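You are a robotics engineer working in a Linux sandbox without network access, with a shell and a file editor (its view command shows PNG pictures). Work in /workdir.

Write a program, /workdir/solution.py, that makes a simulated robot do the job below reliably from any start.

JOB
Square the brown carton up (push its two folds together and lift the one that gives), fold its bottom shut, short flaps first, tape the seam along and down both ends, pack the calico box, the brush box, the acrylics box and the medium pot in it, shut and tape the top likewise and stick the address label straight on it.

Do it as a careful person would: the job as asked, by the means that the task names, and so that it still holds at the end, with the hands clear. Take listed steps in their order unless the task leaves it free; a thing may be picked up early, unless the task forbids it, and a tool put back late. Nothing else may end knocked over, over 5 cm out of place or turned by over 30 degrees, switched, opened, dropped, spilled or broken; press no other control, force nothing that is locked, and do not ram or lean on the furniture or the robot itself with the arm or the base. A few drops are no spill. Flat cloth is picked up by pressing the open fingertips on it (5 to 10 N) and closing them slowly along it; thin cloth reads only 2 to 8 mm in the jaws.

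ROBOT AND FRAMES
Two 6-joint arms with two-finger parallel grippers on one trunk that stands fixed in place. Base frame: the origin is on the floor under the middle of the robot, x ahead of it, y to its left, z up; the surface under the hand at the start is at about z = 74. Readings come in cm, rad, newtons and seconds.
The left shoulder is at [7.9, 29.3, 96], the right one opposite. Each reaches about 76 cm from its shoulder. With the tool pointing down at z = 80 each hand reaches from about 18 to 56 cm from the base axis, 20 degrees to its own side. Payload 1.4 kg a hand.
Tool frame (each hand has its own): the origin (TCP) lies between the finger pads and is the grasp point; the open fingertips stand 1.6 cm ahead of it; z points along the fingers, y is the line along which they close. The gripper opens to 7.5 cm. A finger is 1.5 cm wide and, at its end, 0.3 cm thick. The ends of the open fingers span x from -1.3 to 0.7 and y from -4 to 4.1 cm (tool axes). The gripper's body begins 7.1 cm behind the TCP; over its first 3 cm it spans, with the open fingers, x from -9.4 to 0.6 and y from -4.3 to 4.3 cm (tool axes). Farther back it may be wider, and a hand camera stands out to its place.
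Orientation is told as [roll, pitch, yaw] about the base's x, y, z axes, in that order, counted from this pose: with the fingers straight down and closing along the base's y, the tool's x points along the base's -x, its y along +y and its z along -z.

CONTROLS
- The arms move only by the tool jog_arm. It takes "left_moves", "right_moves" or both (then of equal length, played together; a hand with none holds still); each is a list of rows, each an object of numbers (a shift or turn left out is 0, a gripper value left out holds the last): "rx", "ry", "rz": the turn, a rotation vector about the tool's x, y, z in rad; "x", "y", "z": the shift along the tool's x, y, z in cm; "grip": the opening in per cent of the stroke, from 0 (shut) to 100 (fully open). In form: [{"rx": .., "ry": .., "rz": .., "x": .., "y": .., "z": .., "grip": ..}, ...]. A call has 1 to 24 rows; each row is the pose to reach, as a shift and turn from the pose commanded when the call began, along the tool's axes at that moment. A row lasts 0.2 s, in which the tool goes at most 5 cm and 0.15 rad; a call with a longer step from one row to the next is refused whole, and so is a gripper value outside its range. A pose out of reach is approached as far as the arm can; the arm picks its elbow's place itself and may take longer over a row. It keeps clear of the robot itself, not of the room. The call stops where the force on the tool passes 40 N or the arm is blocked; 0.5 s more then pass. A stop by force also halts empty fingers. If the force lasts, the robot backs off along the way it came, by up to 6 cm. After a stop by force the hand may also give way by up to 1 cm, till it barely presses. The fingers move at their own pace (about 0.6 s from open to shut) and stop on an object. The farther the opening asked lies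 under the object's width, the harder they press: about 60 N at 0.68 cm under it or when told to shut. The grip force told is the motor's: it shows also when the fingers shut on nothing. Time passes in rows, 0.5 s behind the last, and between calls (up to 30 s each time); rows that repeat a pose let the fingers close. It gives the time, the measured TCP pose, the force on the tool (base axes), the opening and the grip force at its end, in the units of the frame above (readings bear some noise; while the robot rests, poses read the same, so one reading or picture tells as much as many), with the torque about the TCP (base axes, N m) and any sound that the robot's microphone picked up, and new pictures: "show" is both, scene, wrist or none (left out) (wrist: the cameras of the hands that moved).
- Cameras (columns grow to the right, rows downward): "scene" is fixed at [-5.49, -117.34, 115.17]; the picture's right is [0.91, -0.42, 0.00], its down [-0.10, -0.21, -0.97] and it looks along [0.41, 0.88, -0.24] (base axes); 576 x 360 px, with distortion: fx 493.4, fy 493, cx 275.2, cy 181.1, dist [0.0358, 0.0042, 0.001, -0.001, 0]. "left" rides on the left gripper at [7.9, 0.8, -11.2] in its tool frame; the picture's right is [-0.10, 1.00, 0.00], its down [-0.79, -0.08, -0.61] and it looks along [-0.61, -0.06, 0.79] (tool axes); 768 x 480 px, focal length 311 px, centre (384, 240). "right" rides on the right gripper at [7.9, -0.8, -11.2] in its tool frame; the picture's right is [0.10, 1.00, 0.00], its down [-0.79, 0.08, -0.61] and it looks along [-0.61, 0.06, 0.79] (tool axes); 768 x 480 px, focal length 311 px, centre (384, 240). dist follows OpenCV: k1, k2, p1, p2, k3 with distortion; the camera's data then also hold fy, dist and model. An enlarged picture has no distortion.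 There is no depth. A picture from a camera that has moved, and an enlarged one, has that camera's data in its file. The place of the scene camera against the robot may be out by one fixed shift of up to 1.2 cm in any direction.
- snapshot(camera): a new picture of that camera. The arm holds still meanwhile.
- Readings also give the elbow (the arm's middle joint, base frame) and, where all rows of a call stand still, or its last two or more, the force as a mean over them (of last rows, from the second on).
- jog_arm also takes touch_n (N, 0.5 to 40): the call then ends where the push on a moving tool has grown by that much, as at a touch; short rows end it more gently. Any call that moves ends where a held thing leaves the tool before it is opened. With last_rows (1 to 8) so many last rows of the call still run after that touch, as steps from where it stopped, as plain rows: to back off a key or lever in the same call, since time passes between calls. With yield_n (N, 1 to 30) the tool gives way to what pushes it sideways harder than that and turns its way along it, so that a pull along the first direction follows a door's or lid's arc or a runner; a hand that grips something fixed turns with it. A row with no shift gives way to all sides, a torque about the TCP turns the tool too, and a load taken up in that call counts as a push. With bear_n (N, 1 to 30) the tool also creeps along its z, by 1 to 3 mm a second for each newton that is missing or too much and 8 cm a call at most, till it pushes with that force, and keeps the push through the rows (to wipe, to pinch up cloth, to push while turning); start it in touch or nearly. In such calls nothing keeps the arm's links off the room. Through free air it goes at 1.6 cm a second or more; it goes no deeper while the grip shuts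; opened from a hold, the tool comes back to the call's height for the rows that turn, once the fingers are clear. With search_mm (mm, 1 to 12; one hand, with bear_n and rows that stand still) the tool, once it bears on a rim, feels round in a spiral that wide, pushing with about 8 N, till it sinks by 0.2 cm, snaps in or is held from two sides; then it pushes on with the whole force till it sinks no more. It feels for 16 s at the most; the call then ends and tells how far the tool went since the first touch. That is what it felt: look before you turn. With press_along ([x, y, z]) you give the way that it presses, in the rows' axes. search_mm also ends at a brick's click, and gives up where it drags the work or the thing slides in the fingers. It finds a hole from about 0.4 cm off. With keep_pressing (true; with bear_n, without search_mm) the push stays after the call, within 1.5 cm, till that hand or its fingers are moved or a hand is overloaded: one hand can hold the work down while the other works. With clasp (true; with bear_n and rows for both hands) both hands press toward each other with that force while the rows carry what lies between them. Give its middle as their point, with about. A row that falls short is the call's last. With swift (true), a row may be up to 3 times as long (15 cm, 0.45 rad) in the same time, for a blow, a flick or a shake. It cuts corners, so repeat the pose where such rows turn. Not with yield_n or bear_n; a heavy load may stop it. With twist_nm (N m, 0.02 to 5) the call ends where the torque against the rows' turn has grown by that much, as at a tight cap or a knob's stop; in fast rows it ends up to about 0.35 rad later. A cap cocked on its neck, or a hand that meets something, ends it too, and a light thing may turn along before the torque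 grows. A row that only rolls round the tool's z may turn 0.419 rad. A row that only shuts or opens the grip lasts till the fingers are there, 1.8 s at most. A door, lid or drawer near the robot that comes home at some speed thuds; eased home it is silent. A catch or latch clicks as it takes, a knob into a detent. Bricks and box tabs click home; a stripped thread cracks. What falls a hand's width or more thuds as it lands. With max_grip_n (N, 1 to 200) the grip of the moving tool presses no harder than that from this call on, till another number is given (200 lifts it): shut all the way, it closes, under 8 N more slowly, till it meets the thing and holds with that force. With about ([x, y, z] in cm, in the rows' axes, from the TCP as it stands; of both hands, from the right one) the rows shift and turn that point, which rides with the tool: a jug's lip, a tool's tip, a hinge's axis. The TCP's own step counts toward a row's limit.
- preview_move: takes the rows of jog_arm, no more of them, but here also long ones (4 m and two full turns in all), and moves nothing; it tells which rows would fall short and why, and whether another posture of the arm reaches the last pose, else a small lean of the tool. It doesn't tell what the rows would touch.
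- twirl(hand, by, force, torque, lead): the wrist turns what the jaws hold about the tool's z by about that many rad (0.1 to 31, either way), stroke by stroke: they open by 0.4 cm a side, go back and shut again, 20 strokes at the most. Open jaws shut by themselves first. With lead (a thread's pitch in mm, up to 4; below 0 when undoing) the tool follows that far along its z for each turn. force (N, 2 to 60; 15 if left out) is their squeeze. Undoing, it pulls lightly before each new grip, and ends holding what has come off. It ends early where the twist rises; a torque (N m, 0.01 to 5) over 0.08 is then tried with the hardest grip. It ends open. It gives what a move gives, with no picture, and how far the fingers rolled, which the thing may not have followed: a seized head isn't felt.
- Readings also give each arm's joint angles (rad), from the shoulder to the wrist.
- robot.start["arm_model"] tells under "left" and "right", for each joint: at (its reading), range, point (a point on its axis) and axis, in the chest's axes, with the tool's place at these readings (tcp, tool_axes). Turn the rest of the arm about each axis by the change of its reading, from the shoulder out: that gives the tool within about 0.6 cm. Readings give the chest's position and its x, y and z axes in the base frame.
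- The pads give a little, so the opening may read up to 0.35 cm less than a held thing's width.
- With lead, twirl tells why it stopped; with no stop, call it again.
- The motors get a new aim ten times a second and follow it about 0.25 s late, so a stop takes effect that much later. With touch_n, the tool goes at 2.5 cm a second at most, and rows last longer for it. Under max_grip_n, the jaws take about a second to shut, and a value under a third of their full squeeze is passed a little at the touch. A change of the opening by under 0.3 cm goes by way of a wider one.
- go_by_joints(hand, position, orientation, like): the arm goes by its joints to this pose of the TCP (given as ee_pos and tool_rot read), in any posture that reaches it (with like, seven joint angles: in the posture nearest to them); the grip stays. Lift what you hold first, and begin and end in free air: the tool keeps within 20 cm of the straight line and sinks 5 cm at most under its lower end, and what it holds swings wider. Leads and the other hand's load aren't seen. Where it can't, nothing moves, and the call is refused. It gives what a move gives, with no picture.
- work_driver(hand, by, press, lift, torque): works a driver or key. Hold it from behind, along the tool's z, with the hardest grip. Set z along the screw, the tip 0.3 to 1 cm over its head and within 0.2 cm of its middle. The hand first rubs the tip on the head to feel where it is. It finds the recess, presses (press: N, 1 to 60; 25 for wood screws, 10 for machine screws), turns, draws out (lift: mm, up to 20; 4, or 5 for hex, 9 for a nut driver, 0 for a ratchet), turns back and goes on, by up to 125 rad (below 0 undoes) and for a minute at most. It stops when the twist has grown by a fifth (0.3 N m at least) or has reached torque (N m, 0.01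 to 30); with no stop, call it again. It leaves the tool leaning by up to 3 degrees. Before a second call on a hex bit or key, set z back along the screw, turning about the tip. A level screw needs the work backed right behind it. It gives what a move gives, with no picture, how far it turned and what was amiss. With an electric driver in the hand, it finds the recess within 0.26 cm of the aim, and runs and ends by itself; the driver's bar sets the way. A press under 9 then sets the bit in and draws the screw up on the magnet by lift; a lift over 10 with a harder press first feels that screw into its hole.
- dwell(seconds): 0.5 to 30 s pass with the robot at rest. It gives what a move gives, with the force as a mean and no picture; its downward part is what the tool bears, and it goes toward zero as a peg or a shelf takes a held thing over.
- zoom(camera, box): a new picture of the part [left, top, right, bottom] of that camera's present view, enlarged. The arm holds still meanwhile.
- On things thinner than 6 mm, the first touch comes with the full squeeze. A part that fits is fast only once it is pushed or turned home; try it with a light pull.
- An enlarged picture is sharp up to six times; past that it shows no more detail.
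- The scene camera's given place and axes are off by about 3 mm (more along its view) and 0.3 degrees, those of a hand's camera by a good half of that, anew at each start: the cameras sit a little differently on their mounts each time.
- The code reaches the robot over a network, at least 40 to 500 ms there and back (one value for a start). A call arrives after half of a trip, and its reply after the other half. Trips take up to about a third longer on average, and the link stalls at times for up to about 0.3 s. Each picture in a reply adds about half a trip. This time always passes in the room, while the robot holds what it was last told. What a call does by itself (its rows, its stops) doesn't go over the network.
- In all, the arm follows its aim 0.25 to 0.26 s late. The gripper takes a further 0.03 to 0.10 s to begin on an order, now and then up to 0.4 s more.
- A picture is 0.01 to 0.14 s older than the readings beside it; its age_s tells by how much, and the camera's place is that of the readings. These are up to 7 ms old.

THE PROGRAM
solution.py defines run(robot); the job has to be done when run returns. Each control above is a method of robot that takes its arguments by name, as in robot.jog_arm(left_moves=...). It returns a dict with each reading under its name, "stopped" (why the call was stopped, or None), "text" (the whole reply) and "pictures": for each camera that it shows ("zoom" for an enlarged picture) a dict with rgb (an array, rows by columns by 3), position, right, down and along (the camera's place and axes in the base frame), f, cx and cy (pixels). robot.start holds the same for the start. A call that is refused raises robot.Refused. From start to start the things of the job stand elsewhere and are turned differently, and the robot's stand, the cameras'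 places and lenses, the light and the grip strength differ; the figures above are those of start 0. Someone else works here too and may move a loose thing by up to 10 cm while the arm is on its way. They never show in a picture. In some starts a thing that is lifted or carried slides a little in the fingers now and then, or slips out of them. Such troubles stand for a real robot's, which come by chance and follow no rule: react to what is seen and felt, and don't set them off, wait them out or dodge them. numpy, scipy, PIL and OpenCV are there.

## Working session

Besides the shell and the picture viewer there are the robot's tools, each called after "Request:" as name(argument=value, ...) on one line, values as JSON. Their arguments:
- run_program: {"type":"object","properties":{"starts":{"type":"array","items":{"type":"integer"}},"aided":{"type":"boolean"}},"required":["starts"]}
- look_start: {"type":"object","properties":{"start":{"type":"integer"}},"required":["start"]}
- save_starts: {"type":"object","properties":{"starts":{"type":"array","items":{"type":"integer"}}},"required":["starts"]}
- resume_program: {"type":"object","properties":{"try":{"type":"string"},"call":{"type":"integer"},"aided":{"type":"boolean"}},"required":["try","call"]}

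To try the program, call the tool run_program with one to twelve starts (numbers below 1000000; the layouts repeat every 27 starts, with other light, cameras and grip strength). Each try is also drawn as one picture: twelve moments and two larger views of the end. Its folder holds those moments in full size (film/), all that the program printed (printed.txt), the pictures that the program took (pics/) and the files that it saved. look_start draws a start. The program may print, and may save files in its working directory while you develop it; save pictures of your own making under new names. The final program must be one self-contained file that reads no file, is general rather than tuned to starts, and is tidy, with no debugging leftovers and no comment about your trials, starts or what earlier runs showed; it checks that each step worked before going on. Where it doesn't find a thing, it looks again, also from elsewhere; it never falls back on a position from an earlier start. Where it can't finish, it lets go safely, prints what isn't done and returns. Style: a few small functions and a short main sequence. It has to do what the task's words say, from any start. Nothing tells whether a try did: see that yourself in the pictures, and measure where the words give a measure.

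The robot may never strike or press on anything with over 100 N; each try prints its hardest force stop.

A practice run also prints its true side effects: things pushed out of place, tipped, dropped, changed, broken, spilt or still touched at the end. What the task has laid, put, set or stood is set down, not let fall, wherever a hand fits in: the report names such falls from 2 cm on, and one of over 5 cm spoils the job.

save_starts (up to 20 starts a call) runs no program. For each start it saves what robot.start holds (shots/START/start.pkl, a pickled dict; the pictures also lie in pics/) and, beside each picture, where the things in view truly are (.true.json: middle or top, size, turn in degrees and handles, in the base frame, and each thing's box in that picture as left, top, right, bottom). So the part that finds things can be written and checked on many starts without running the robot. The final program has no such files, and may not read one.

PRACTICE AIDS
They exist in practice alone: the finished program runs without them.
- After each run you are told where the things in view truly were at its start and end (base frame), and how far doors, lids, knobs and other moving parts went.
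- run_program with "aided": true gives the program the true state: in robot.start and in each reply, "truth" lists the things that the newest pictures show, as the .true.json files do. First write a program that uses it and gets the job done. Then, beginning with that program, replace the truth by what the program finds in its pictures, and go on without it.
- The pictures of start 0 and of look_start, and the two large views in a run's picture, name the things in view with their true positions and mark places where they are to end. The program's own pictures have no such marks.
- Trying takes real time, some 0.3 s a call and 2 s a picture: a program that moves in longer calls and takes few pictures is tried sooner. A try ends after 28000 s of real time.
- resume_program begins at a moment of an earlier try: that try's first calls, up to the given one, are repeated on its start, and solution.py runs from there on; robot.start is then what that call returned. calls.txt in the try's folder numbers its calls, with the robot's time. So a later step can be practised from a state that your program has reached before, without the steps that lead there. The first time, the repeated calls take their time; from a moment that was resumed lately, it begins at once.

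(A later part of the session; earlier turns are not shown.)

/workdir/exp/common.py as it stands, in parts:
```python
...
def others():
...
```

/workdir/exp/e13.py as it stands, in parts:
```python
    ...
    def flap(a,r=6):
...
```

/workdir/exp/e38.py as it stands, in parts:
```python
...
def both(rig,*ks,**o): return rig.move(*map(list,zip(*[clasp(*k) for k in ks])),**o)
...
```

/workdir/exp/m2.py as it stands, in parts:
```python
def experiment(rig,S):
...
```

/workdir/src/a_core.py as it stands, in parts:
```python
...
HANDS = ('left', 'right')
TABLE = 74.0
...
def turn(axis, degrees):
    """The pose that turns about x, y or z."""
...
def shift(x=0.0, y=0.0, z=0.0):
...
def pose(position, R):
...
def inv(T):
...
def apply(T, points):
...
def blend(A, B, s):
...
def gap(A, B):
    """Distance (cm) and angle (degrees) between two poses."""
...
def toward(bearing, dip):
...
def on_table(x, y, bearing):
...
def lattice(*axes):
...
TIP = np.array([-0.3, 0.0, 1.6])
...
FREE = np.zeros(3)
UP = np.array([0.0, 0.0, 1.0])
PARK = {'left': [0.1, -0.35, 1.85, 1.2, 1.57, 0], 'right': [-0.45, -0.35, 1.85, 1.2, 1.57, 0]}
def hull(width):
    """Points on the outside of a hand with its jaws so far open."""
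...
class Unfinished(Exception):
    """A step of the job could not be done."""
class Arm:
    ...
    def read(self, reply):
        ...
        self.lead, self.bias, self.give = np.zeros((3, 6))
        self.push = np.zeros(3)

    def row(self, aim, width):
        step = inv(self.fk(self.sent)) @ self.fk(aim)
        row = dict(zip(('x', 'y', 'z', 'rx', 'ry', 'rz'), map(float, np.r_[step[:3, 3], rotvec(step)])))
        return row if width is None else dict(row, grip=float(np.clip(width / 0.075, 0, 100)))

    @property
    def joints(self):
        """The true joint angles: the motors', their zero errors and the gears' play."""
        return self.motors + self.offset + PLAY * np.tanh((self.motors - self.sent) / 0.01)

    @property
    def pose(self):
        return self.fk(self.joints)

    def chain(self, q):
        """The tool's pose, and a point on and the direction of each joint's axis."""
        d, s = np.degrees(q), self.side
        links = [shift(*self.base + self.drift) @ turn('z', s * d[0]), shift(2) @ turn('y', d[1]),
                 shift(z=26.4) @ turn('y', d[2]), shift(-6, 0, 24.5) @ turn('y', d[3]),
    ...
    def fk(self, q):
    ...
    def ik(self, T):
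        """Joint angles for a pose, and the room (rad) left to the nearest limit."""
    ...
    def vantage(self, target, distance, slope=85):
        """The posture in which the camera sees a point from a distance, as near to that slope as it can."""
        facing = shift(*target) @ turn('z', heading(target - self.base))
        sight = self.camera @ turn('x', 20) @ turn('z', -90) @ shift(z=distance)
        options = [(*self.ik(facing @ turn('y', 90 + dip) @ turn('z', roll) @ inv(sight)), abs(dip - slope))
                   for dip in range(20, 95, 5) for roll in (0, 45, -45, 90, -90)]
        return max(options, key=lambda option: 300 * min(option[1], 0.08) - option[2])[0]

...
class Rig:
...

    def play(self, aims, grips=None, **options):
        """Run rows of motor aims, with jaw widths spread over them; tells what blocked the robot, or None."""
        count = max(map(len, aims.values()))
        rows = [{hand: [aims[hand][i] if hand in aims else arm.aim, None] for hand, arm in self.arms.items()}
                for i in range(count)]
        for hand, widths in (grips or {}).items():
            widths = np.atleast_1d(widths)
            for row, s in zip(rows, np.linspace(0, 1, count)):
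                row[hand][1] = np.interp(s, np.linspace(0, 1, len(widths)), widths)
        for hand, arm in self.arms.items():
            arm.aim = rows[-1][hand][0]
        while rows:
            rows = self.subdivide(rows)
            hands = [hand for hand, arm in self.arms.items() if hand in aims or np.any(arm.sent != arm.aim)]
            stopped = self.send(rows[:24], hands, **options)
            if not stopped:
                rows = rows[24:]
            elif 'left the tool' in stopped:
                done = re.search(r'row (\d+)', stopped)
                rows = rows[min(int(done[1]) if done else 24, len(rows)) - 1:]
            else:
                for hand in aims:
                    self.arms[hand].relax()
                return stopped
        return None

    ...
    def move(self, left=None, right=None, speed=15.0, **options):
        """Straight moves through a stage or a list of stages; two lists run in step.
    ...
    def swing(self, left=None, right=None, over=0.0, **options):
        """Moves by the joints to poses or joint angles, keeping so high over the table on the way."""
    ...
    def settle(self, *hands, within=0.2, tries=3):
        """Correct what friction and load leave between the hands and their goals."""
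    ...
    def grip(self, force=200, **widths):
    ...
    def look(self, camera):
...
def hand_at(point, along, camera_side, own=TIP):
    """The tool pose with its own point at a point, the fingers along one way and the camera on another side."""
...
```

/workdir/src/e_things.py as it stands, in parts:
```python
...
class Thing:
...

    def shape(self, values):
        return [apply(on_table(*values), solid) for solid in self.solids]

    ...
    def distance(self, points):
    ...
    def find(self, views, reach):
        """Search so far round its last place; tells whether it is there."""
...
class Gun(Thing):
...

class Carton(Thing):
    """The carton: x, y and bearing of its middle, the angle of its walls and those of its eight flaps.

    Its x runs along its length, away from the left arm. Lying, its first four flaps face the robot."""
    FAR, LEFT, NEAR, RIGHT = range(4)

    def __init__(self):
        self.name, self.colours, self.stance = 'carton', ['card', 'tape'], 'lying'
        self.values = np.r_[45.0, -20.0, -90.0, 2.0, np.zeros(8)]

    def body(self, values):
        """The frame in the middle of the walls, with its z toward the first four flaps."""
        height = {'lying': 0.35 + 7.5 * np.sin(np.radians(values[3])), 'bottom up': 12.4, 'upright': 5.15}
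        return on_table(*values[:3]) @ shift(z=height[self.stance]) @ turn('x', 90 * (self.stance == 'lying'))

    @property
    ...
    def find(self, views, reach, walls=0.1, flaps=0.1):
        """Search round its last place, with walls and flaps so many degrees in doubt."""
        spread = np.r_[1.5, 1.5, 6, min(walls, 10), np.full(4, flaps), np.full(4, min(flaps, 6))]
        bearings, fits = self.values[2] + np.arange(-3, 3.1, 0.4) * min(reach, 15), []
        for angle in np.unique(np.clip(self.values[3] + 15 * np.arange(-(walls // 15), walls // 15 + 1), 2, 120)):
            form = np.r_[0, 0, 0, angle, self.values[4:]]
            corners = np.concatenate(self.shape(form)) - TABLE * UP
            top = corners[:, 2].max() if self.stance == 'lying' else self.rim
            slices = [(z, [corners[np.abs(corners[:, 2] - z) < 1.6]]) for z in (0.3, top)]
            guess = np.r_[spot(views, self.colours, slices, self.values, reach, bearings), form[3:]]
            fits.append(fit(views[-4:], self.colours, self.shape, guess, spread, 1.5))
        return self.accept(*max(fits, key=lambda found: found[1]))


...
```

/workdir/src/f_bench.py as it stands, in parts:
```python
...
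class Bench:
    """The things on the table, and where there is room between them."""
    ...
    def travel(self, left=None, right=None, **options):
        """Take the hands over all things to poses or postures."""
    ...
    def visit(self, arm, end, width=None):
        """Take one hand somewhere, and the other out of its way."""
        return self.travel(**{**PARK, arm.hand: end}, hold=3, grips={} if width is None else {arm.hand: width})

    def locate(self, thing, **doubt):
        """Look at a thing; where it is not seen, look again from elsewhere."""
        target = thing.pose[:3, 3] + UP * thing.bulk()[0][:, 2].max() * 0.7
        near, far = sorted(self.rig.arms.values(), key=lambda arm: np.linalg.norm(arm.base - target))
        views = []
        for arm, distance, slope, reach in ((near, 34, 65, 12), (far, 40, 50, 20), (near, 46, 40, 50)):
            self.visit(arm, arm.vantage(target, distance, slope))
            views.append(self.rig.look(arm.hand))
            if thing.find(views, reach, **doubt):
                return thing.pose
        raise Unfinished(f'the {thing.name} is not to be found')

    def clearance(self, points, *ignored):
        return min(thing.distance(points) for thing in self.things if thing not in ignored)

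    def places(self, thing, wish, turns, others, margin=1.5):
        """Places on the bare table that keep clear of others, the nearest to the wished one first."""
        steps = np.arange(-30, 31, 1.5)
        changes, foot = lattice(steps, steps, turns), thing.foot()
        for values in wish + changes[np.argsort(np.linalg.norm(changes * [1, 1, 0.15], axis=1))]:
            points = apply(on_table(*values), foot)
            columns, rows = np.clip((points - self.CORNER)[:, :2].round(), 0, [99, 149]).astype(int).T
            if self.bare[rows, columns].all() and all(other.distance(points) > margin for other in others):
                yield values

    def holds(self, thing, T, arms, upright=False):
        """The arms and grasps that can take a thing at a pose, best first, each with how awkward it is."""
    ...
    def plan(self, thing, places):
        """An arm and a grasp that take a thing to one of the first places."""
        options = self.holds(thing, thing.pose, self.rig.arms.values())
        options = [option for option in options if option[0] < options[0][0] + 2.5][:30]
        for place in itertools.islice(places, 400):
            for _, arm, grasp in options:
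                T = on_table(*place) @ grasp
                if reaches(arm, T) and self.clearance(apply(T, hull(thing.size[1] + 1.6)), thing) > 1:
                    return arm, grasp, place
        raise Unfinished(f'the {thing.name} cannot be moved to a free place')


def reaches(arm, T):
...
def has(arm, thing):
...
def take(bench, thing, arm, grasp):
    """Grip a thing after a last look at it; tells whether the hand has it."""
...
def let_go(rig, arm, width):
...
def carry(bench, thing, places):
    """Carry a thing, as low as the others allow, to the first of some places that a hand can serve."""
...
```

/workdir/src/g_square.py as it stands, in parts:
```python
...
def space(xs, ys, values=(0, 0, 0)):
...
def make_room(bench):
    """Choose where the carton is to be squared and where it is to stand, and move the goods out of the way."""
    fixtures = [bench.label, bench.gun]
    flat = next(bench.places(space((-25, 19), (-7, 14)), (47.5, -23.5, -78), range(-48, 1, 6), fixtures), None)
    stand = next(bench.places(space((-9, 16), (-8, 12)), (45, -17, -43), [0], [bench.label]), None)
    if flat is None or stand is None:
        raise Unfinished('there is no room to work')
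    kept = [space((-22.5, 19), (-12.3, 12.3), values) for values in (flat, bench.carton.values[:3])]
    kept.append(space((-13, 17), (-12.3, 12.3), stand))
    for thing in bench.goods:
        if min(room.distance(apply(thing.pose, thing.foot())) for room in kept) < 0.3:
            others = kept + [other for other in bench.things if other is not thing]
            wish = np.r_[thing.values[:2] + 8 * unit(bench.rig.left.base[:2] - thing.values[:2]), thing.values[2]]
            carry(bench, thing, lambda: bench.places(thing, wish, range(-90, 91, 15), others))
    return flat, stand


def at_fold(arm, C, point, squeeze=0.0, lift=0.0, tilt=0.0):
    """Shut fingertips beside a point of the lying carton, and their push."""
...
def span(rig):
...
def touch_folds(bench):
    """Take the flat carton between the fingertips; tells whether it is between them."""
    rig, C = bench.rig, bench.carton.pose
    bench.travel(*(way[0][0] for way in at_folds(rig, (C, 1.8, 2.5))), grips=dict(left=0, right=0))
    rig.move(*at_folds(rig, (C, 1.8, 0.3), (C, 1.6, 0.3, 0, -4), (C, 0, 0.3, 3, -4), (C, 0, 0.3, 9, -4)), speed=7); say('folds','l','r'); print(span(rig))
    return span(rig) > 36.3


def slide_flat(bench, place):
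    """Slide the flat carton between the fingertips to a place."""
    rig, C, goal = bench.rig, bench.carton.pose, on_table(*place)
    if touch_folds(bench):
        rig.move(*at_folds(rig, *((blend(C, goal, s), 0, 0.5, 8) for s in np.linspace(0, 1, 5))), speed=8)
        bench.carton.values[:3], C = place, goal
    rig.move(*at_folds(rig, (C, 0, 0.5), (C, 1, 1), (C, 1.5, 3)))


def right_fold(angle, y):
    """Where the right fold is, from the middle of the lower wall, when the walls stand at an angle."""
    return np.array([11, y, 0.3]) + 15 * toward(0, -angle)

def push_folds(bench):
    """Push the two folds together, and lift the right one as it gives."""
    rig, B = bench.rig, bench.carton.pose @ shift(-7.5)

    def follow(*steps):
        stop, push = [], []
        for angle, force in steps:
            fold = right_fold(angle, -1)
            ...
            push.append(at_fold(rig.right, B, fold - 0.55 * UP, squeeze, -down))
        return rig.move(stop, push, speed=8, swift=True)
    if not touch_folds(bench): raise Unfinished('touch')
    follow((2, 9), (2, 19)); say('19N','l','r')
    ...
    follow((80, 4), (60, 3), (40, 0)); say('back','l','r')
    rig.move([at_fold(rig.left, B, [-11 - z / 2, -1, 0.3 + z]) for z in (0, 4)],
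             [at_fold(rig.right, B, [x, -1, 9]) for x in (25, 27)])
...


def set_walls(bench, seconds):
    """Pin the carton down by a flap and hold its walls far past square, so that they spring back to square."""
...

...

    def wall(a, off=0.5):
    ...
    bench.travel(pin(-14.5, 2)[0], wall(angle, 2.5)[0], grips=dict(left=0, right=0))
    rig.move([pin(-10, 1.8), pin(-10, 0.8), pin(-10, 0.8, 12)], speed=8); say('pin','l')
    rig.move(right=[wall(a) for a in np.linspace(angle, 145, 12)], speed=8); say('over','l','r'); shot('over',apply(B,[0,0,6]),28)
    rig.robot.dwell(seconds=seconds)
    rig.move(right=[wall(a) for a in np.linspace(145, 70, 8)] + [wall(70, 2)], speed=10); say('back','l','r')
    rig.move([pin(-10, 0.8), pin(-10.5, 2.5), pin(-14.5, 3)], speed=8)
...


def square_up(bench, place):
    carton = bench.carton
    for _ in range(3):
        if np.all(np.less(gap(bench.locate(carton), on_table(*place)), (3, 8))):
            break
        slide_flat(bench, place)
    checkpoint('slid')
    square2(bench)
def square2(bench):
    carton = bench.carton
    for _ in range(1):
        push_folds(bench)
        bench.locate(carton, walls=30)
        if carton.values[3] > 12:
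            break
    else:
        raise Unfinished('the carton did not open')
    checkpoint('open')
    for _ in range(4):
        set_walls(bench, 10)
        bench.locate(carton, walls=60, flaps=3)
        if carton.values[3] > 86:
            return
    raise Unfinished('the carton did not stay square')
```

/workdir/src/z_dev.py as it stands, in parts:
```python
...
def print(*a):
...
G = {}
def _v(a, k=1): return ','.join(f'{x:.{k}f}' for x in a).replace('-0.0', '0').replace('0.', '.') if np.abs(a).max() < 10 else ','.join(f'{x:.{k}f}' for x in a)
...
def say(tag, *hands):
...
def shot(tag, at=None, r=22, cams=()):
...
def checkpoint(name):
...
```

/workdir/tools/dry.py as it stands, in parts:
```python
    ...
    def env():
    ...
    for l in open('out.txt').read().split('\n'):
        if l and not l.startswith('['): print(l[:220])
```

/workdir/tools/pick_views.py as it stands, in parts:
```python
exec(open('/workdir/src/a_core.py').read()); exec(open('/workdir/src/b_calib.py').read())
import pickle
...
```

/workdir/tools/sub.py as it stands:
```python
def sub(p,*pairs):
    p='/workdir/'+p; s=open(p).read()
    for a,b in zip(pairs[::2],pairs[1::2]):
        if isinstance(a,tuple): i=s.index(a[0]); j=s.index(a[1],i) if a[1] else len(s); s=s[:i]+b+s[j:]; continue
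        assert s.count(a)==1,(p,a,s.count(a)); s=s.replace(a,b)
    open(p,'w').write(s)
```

```bash
cd /workdir && python3 - <<'E'
exec(open('/workdir/tools/sub.py').read())
sub('src/g_square.py',("    if not touch_folds(bench): raise","    rig.move([at_fold(rig.left, B, [-11 - z"),'''    if touch_folds(bench):
        follow((2, 9), (2, 18))
        follow((6, peak), (20, peak - 5), (30, 16), (45, 11)); say('45','l','r')
        if span(rig) < 36.3:
            follow((60, 8), (75, 6), (90, 5), (75, 4), (60, 3), (40, 0))
        else:
            follow((20, 8), (2, 6), (2, 0))
''',"speed=8, swift=True)","speed=8)","def push_folds(bench):","def push_folds(bench, peak):","; say('folds','l','r'); print(span(rig))","",
"np.linspace(angle, 145, 12)], speed=8); say('over','l','r'); shot('over',apply(B,[0,0,6]),28)","np.linspace(angle, 139, 11)], speed=10); say('over','l','r')","np.linspace(145, 70, 8)] + [wall(70, 2)], speed=10); say('back','l','r')","np.linspace(130, 80, 5)] + [wall(80, 2)], speed=12)","; say('pin','l')","",
("def square_up(",None),'''def square_up(bench, place):
    carton = bench.carton
    for attempt in range(9):
        C, angle = bench.locate(carton, walls=45 * (carton.values[3] > 12) + 1), carton.values[3]
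        if angle > 86:
            return
        if angle > 20:
            set_walls(bench, 6)
        elif np.any(np.greater(gap(C, on_table(*place)), (3, 8))):
            slide_flat(bench, place)
        else:
            push_folds(bench, min(26 + attempt, 32))
    raise Unfinished('the carton did not come square')


def clasp(axis, roll, off=0.0, force=0.0):
    """Both hands' stages for holding the carton by its ends: two left fingers turn it on one right finger."""
    left = axis @ shift(-11.35 - off) @ turn('x', roll) @ turn('y', 132) @ shift(*-TIP)
    right = axis @ hand_at([11.35 + off, 0, 0], [-0.42, 0.7, -0.68], [0, -0.5, -0.75], TIP + [0, 4.05, 0])
    return (left, force * axis[:3, 0]), (right, -force * axis[:3, 0])


def quarter_turn(bench, place, stance):
    """Lift the carton, turn its upper side away from the robot and set it down at a place."""
    rig, carton = bench.rig, bench.carton
    pivot = 1.5 * UP * (stance == 'upright')
    start = pose(apply(carton.body(carton.values), pivot), carton.pose[:3, :3])
    bench.travel(*(T for T, _ in clasp(start, 45, 3)), grips=dict(left=5.5, right=7.5))
    rig.settle(*HANDS, tries=1)
    rig.move(*in_step(clasp(start, 45), clasp(start, 45, 0, 6)), speed=4); say('clasp','l','r')
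    carton.turn_to(stance, place)
    end = pose(apply(carton.body(carton.values), pivot), carton.pose[:3, :3])
    high = [shift(z=TABLE + 16.5 - axis[2, 3]) @ axis for axis in (start, end)]
    rig.move(*in_step(*(clasp(blend(*high, s), 45 - 90 * s, 0, 6) for s in np.linspace(0, 1, 10)),
                      clasp(end, -45, 0, 6)), speed=8); say('down','l','r')
    rig.move(*in_step(clasp(end, -45), clasp(end, -45, 3)), speed=6)


def in_step(*pairs):
    return map(list, zip(*pairs))


def turn_carton(bench, place, *stances):
    for stance in stances:
        quarter_turn(bench, place, stance)
        bench.locate(bench.carton, walls=3, flaps=4)
''')
sub('src/e_things.py',"    def shape(self, values):\n        across,",'''    def turn_to(self, stance, place):
        if stance == 'lying':
            self.values[3:] = np.r_[180 - self.values[3], np.zeros(4), np.full(4, 90)]
        self.stance, self.values[:3] = stance, place

    def shape(self, values):
        across,''',"np.full(4, min(flaps, 6))]","np.full(4, flaps if self.stance == 'bottom up' else 0.1)]",
'''    @property
    def rim(self):''','''    @property
    def mouth(self):
        return self.pose @ shift(z=self.rim)

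    @property
    def rim(self):''',"    FAR, LEFT, NEAR, RIGHT = range(4)\n","","class Carton(Thing):","FAR, LEFT, NEAR, RIGHT = range(4)\n\n\nclass Carton(Thing):")
sub('src/f_bench.py',"        return self.travel(**{**PARK, arm.hand: end}, hold=3,","        ends = {other.hand: PARK[other.hand] for other in self.rig.free_arms()}\n        return self.travel(**{**ends, arm.hand: end}, hold=3,",
"        near, far = sorted(self.rig.arms.values(), key=lambda arm: np.linalg.norm(arm.base - target))\n        views = []\n        for arm, distance, slope, reach in ((near, 34, 65, 12), (far, 40, 50, 20), (near, 46, 40, 50)):",
"        arms, views = sorted(self.rig.free_arms(), key=lambda arm: np.linalg.norm(arm.base - target)), []\n        for arm, distance, slope, reach in ((arms[0], 36, 60, 10), (arms[-1], 42, 50, 20), (arms[0], 46, 40, 50)):",
"self.holds(thing, thing.pose, self.rig.arms.values())","self.holds(thing, thing.pose, self.rig.free_arms())",
"    def places(self, thing, wish, turns, others, margin=1.5):","    def others(self, thing):\n        return [other for other in self.things if other is not thing]\n\n    def places(self, thing, wish, turns, others, margin=1.5):",
"    def clearance(self, points, *ignored):\n        return min(thing.distance(points) for thing in self.things if thing not in ignored)","    def clearance(self, points, ignored):\n        return min(thing.distance(points) for thing in self.others(ignored))")
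sub('src/g_square.py',"            others = kept + [other for other in bench.things if other is not thing]\n","","range(-90, 91, 15), others))","range(-90, 91, 15), kept + bench.others(thing)))")
sub('src/a_core.py',"    def play(self, aims",'''    def free_arms(self):
        return [arm for arm in self.arms.values() if not (arm.weight or arm.push.any())]

    def play(self, aims''',"self.camera @ turn('x', 20) @ turn('z', -90)","self.camera @ turn('x', 15) @ turn('z', -90)")
E
cat > src/h_close.py <<'E'


# ---------------------------------------------------------------- folding and taping

def on_flap(side, angle, up, along=0.0, out=0.35):
    """A point by a flap, from the middle of the carton's mouth."""
    hinge = shift(7.5) if side % 2 else shift(11, 0, -0.4)
    return apply(turn('z', 90 * side) @ hinge @ turn('y', -angle), [out, along, up])


def edge_at(point, bearing, dip, back=0.0):
    """The fingers' straight edge on a point, so far back from their tips."""
    return hand_at(point, toward(bearing, dip), -UP, [0.55, 0, 1.6 - back])


def astride(side, angle, x, up, bearing, dip, out=0.17):
    """The jaws on both faces of a long flap."""
    sign = 2 - side
    return shift(y=7.5 * sign) @ turn('x', sign * angle) @ edge_at([x, sign * out, up], bearing, dip)


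def fold_short_flaps(bench):
    """Fold both short flaps, and roll the right long flap over them while they are held."""
    rig, K = bench.rig, bench.carton.mouth

    def ends(angle, press=0):
        near = edge_at(on_flap(NEAR, min(angle, 95), 4.5, 7, 0.6), 5, 30)
        far = hand_at(on_flap(FAR, angle, 5.5, np.clip(angle / 30 - 1.5, -1.5, 1.5), 0.7),
                      toward(90, 40 + 0.3 * max(angle, 0)), -UP)
        return (K @ near, -press * UP), (K @ far, -press * UP)

    def roll(angle, press=0):
        up, out = np.interp(angle, [30, 70, 90], [-0.2, 1.2, 2]), np.interp(angle, [60, 90], [-0.43, 0.17])
        return K @ astride(RIGHT, angle, -6.5, up, 22, 30, out), -press * UP
    bench.travel(*(T for T, _ in ends(-30)), grips=dict(left=7.5, right=0))
    rig.settle(*HANDS, tries=1)
    rig.move(*in_step(*(ends(a, 5 * (a > 60)) for a in range(-10, 101, 10))), speed=6); say('short','l','r')
    rig.move([K @ astride(RIGHT, 0, -6.5, -0.2, bearing, 30, -0.43) for bearing in np.linspace(8, 22, 5)],
             grips=dict(left=[7.5, 1.7]), hold=0)
    rig.move([roll(a, 5) for a in range(5, 91, 5)], speed=7, hold=14); say('roll','l','r'); shot('roll',K[:3,3])
    rig.move([roll(a) for a in range(80, 39, -10)], grips=dict(left=[1.7, 2.5]))
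    rig.move([K @ astride(RIGHT, 38, -7.5, 2.5, 15, 30), K @ astride(RIGHT, 38, -14, 5, 10, 30)],
             grips=dict(left=4), speed=8)
    rig.move(right=(ends(100)[1][0] @ shift(z=-9), FREE)); say('off')
    bench.carton.values[4:8] = 80, 0, 80, 30


def crease_right_flap(bench):
    """Press the right long flap down once with the side of the fingers, so that it stays half shut."""
    rig, K = bench.rig, bench.carton.mouth

    def bar(angle, press=0, above=0):
        return K @ edge_at(on_flap(RIGHT, angle, 7.5, 3) + above * UP, 90, 14, 3.2), -press * UP
    bench.travel(right=bar(38, 0, 2.5)[0], grips=dict(right=0))
    rig.move(right=[bar(45)] + [bar(a, 8) for a in (50, 60, 75, 90)], speed=6, hold=12); say('bar','r')
    rig.move(right=[bar(65), bar(45, 0, 1.5)])
    bench.carton.values[4 + RIGHT] = 45


def fold_long_flaps(bench):
    """Hold the right long flap shut, fold the left one, and lay the left fingers across both."""
    rig, K = bench.rig, bench.carton.mouth

    def tips(angle, press=0, out=0.45):
        return K @ edge_at(on_flap(RIGHT, angle, 5.5, 7, out), 90, 40), -press * UP

    def pinch(angle, x=-7.5):
        return K @ astride(LEFT, angle, x, 4.5, 0, 20)

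    def bar(angle, press=0, above=0):
        return K @ edge_at(on_flap(LEFT, angle, 7.5, -1) + above * UP, -72, 8, 2.4), -press * UP
    bench.travel(pinch(0, -14.5), tips(45, 0, 3)[0], grips=dict(left=6, right=0))
    rig.move(right=[tips(48, 0, 1), tips(55)] + [tips(a, 10) for a in (60, 70, 80, 90)], speed=6); say('first','r')
    rig.move(pinch(0), speed=10)
    rig.grip(25, left=0); say(f'pinch {rig.left.width}','l')
    rig.move([pinch(a) for a in range(5, 76, 5)], speed=8, hold=9); say('75','l','r'); shot('75',K[:3,3])
    rig.move([pinch(a) for a in range(70, 34, -5)], speed=8, grips=dict(left=[0.8, 1.5, 4]))
    rig.move([pinch(35, -14), shift(z=6) @ K @ astride(LEFT, 10, -14, 5, -20, 15), bar(33, 0, 3), bar(33, 0, 1)],
             grips=dict(left=[4, 4, 1])); say('pre')
    rig.move([bar(45)] + [bar(a, 5 + 3 * (a > 70)) for a in range(50, 91, 10)], speed=6); say('90','l','r')
    rig.move(right=[tips(90), tips(90, 0, 4)]); say('held','l')
    bench.carton.values[4:8] = 90


def fold_shut(bench):
    for step in (fold_short_flaps, crease_right_flap, fold_long_flaps):
        step(bench)
        bench.locate(bench.carton, walls=2, flaps=8)


def ready_gun(bench):
    """Lay the tape gun so that the right hand can take it the way that it tapes; gives that grasp."""
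    gun, arm = bench.gun, bench.rig.right
    grasp, kept = gun.grasp(180, 0, 20), [space((-12, 21), (-20, 8), bench.carton.values[:3])] + bench.others(gun)
    if arm.ik(gun.pose @ grasp)[1] < -0.03:
        carry(bench, gun, lambda: (place for place in bench.places(gun, (58, -50, 48), range(-12, 25, 6), kept)
                                   if reaches(arm, on_table(*place) @ grasp)))
    return grasp


def take_gun(bench):
    """Take the tape gun for taping; gives the hand's pose on it."""
    for _ in range(4):
        grasp = ready_gun(bench)
        if take(bench, bench.gun, bench.rig.right, grasp):
            bench.gun.find([bench.rig.look('right')], 2)
            return inv(bench.gun.pose) @ bench.rig.right.pose
        let_go(bench.rig, bench.rig.right, 7.5)
        bench.locate(bench.gun)
    raise Unfinished('the tape gun could not be taken')


def run_tape(bench, grasp):
    """Roll the tape up the far end, along the seam and down the near end, and cut it there."""
    rig, K = bench.rig, bench.carton.mouth @ shift(z=0.35)
    arm, hold = rig.right, rig.left.fk(rig.left.goal)
    arm.tip, aside = apply(inv(grasp), Gun.ROLLER), shift(*6.3 * K[:3, 1]) @ hold; G['held']=inv(grasp)

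    def roller(x, z, tilt, push_x=0.0, push_z=0.0):
        T = K @ shift(x, 0, z) @ turn('y', 90 - tilt) @ turn('z', -90) @ turn('x', 0) @ GUN_UP @ shift(*-Gun.ROLLER) @ grasp
        return T, K[:3, :3] @ [push_x, 0, push_z]

    def roll(*steps, speed=3, **options):
        rig.move(right=[roller(*step) for step in steps], speed=speed, **options); say(f'{steps[-1]}','r')
        return apply(arm.pose, arm.tip)[2]
    rig.move(right=shift(z=6) @ arm.fk(arm.goal), speed=10)
    rig.swing(right=roller(24, 0, 10)[0], over=14)
    roll((17, -5, 10), (14.5, -5, 10), speed=10)
    rig.settle('right')
    roll((12.6, -5, 5), (12.6, -5, 5, -5), (12.6, -0.8, 5, -5))
    roll((12.3, 0.3, 8, -3), (11.8, 1, 10, -2.5, -2), (11, 1.5, 12, -2.5, -3), (10, 1.2, 15, -2, -5),
         (8.5, 1.2, 15, -2, -7), speed=2); shot('corner',K[:3,3],18)
    rig.move([(hold, FREE), shift(z=1) @ hold, shift(z=1) @ aside, aside, (aside, -8 * UP)], speed=8); say('aside','l')
    top = roll((6, 1.2, 18, -0.5, -7), (-8, 1.2, 42, -0.5, -7), speed=5)
    for x in np.arange(-10, -15, -0.7):
        if roll((round(float(x),1), 1.2, 47, -0.5, -6), hold=0) < top - 0.7:
            break
    roll((-12.6, -1, 50), (-12.6, -1, 50, 6), (-12.6, -5, 50, 6)); shot('down',K[:3,3],18)
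    roll((-12.6, -5, 50, 2), (-13, -5, 30, 2), (-15, -5, 30), speed=4)
    rig.move([(aside, FREE), shift(z=5) @ aside], [roller(-16, -3, 30), roller(-16, 6, 30)], speed=10)
    rig.swing(PARK['left'], over=K[2, 3] - TABLE + 2)
    roll((20, 6, 20), speed=18)


GUN_UP = inv(turn('y', 90) @ turn('z', -90)) @ pose([0, 0, 0], np.array([[0, 0, -1], [1, 0, 0], [0, -1, 0]]).T)


def tape_seam(bench):
    rig, gun, grasp = bench.rig, bench.gun, take_gun(bench)
    run_tape(bench, grasp)
    rig.swing(right=shift(z=2) @ gun.pose @ grasp, over=14)
    rig.move(right=gun.pose @ grasp, speed=4); say('laid','r')
    let_go(rig, rig.right, 5); G['held']=None
    bench.locate(bench.carton, walls=2, flaps=4)
E
python3 - <<'E'
exec(open('/workdir/tools/env.py').read())
print(GUN_UP.round(2), (turn('y',90)@turn('x',0)).round(2))
M=pose([0, 0, 0], np.array([[0, 0, -1], [1, 0, 0], [0, -1, 0]]).T)
print(np.allclose(turn('y',-10)@M, turn('x',90)@turn('z',10-90)))
E
cat > src/i_pack.py <<'E'


# ---------------------------------------------------------------- packing and labelling

def packing_grasp(bench, thing, T):
    """The upright grasp with which the right hand can take a thing at a pose, or None."""
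    return next((grasp for cost, _, grasp in bench.holds(thing, T, [bench.rig.right], True) if cost < 1.2), None)


def lower_in(bench, thing, y, z):
    """Set the held thing down in the carton, so far from its middle and so high; tells whether it lies there."""
    rig, carton, arm = bench.rig, bench.carton, bench.rig.right

    def inside(y, z):
        return carton.pose @ shift(0, y, z) @ thing.grasp(side=2.6 * y)
    rig.swing(PARK['left'], inside(0, 19.5), over=20, hold=3)
    carton.find([rig.look('right')], 10, walls=1, flaps=4); print('inhand',thing.name[:3],inhand(thing))
    if not has(arm, thing):
        return False
    rig.move(right=[inside(0, 18), inside(0, 7.5), inside(y, 7), inside(y, z - 0.2)], speed=9); say('in','r')
    if not has(arm, thing) or arm.pose[2, 3] > inside(y, carton.rim - thing.size[2] - 0.5)[2, 3]:
        return False
    let_go(rig, arm, thing.size[1] + 1)
    rig.move(right=[inside(y, z + thing.size[2]), inside(0, 9), inside(0, 18)])
    return True


def pack(bench, thing, y, z):
    """Put a thing in the carton with the right hand, after bringing it within that hand's reach."""
    relay = np.r_[apply(bench.carton.pose, [-22, 3, 0])[:2], 20]
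    for _ in range(6):
        grasp = packing_grasp(bench, thing, thing.pose)
        if grasp is None:
            carry(bench, thing, lambda: (
                place for place in bench.places(thing, relay, range(-180, 180, 20), bench.others(thing))
                if packing_grasp(bench, thing, shift(0.7, 0.7) @ on_table(*place)) is not None))
        elif take(bench, thing, bench.rig.right, grasp) and lower_in(bench, thing, y, z):
            return bench.things.remove(thing)
        else:
            let_go(bench.rig, bench.rig.right, thing.size[1] + 1)
            bench.locate(thing)
    raise Unfinished(f'the {thing.name} could not be packed')


def pack_goods(bench):
    calico, brush, acrylics, pot = bench.goods
    for lower, upper, y in ((calico, brush, -3.7), (acrylics, pot, 3.2)):
        pack(bench, lower, y, 0.75)
        pack(bench, upper, y, 0.75 + lower.size[2])


def label_grasp(bench):
    """The hand's pose on the label's free end, as straight and as level as reach and room allow."""
    B = bench.label.pose @ shift(-3.1, 0, 7.45)
    for dip, bearing in sorted(lattice(range(15, 36, 4), range(-60, 1, 10)), key=lambda way: way[0] - way[1] / 2):
        grasp = hand_at(FREE, toward(bearing, dip), toward(bearing + 90, 0))
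        path = [B @ shift(*step) @ grasp for step in (-5 * toward(bearing, 0), FREE, (-8, 0, 1))]
        if all(bench.rig.left.ik(T)[1] > 0.02 and bench.clearance(apply(T, hull(3)), bench.label) > 1.2 for T in path):
            return grasp, bearing
    raise Unfinished('the label is out of reach')


def peel_label(bench):
    """Pinch the label's free end and draw it off its feeder; gives the hand's pose on it."""
    rig = bench.rig
    B = bench.locate(bench.label) @ shift(-3.1, 0, 7.45)
    grasp, bearing = label_grasp(bench)
    bench.visit(rig.left, B @ shift(*-5 * toward(bearing, 0)) @ grasp, 3)
    rig.settle('left')
    rig.move(B @ grasp, speed=4, hold=2)
    rig.grip(10, left=0); say(f'pinch {bearing}','l'); shot('pinch',cams='l')
    rig.move([B @ shift(x, 0, z) @ grasp for x, z in ((-3, 0.3), (-8, 1), (-9, 8))], speed=4); shot('peeled',cams='l')
    return grasp


def stick_label(bench):
    """Lay the label on the left long flap, far end first, and dab it down."""
    rig, grasp = bench.rig, peel_label(bench)
    K = bench.carton.mouth @ shift(0, 4.3, 0.35)

    def held(x, z):
        return K @ shift(x, 0, z) @ turn('y', 18) @ grasp

    def dab(x, z, press=0):
        return K @ hand_at([x, 0, z], toward(120, 50), -UP), -press * UP
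    rig.swing(held(-0.8, 5.5), dab(8, 4)[0], over=K[2, 3] - TABLE + 8, grips=dict(right=0))
    rig.settle(*HANDS)
    rig.move([held(-1, 4.5), held(-1.9, 3), held(-2.3, 2), held(-2.4, 1)], speed=3); shot('low',K[:3,3],14)
    rig.move(right=[dab(3, 2), dab(3, 0.3), dab(3, 0.3, 6)], speed=6)
    rig.move(held(-2.4, 1.6), grips=dict(left=1.6), hold=2)
    rig.move([held(-2.4, 1.6) @ shift(z=-back) for back in (2.5, 7)], speed=4)
    for x in (0, -3, 3):
        rig.move(right=[(rig.right.fk(rig.right.goal), FREE), shift(z=1.5) @ rig.right.fk(rig.right.goal),
                        dab(x, 1.8), dab(x, 0.3), dab(x, 0.3, 7)], speed=8, hold=2)
    rig.move(right=[dab(3, 0.3), dab(3, 4)])
    bench.locate(bench.carton)
E
python3 - <<'E'
exec(open('/workdir/tools/sub.py').read())
sub('src/h_close.py',"turn('y', 90 - tilt) @ turn('z', -90) @ turn('x', 0) @ GUN_UP @","turn('x', 90) @ turn('z', tilt - 90) @",("GUN_UP = ","def tape_seam"),"")
E
cat >> exp/common.py <<'E'
def inhand(th,h='right'):
    R=G['rec']
    if th.name not in R.fresh: return '?'
    t=R.truth[th.name]; return _v(apply(inv(G['rig'].arms[h].pose),t['centre']))+f" tilt {t['tilt']}"
def STEPS(rig,S):
    b=lambda:S['bench']
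    def cal(): S['bench']=Bench(rig); S['home']=b().gun.values.copy()
    def room(): S['flat'],S['stand']=make_room(b())
    return [('cal',cal),('room',room),('square',lambda:square_up(b(),S['flat'])),('stand',lambda:turn_carton(b(),S['stand'],'bottom up')),('ready',lambda:ready_gun(b())),
      ('fold',lambda:fold_shut(b())),('tape',lambda:tape_seam(b())),('over',lambda:turn_carton(b(),S['stand'],'lying','upright')),('pack',lambda:pack_goods(b())),
      ('fold2',lambda:fold_shut(b())),('tape2',lambda:tape_seam(b())),('label',lambda:stick_label(b())),
      ('back',lambda:carry(b(),b().gun,lambda:b().places(b().gun,S['home'],(0,-8,8),b().others(b().gun),0.5))),('end',lambda:b().travel(**PARK))]
def steps(rig,S,upto='end'):
    L=STEPS(rig,S); names=[n for n,_ in L]
    if 'bench' in S: S.setdefault('home',S['bench'].gun.values.copy())
    for n,f in L[names.index(G['from'])+1 if 'from' in G else 0:names.index(upto)+1]: f(); checkpoint(n)
E
cat > go <<'E'
#!/bin/bash
# usage: ./go upto [checkpoint [nodry]]
cd /workdir; echo "def experiment(rig,S): steps(rig,S,'$1')" > exp/go.py; shift; ./mk exp/go.py "$@"
E
chmod +x go; sed -i "s/if l and not l.startswith('\['): print/if l and not l.startswith(('[','inhand')): print/" tools/dry.py; ./go end runs/061_start0/ck_square.pkl
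```

```text
[[ 0.  0.  1.  0.]
 [ 1.  0. -0.  0.]
 [-0.  1.  0.  0.]
 [ 0.  0.  0.  1.]] [[ 0.  0.  1.  0.]
 [ 0.  1.  0.  0.]
 [-1.  0.  0.  0.]
 [ 0.  0.  0.  1.]]
True
06:05:22
## dry resume
EXC Unfinished('the right hand cannot reach [ 58. -26.  90.]') experiment:1532 > steps:1531 > <lambda>:1524 > turn_carton:1112 > quarter_turn:1101 > move:323
end 65 calls 8 s real 0 cpu 1
```

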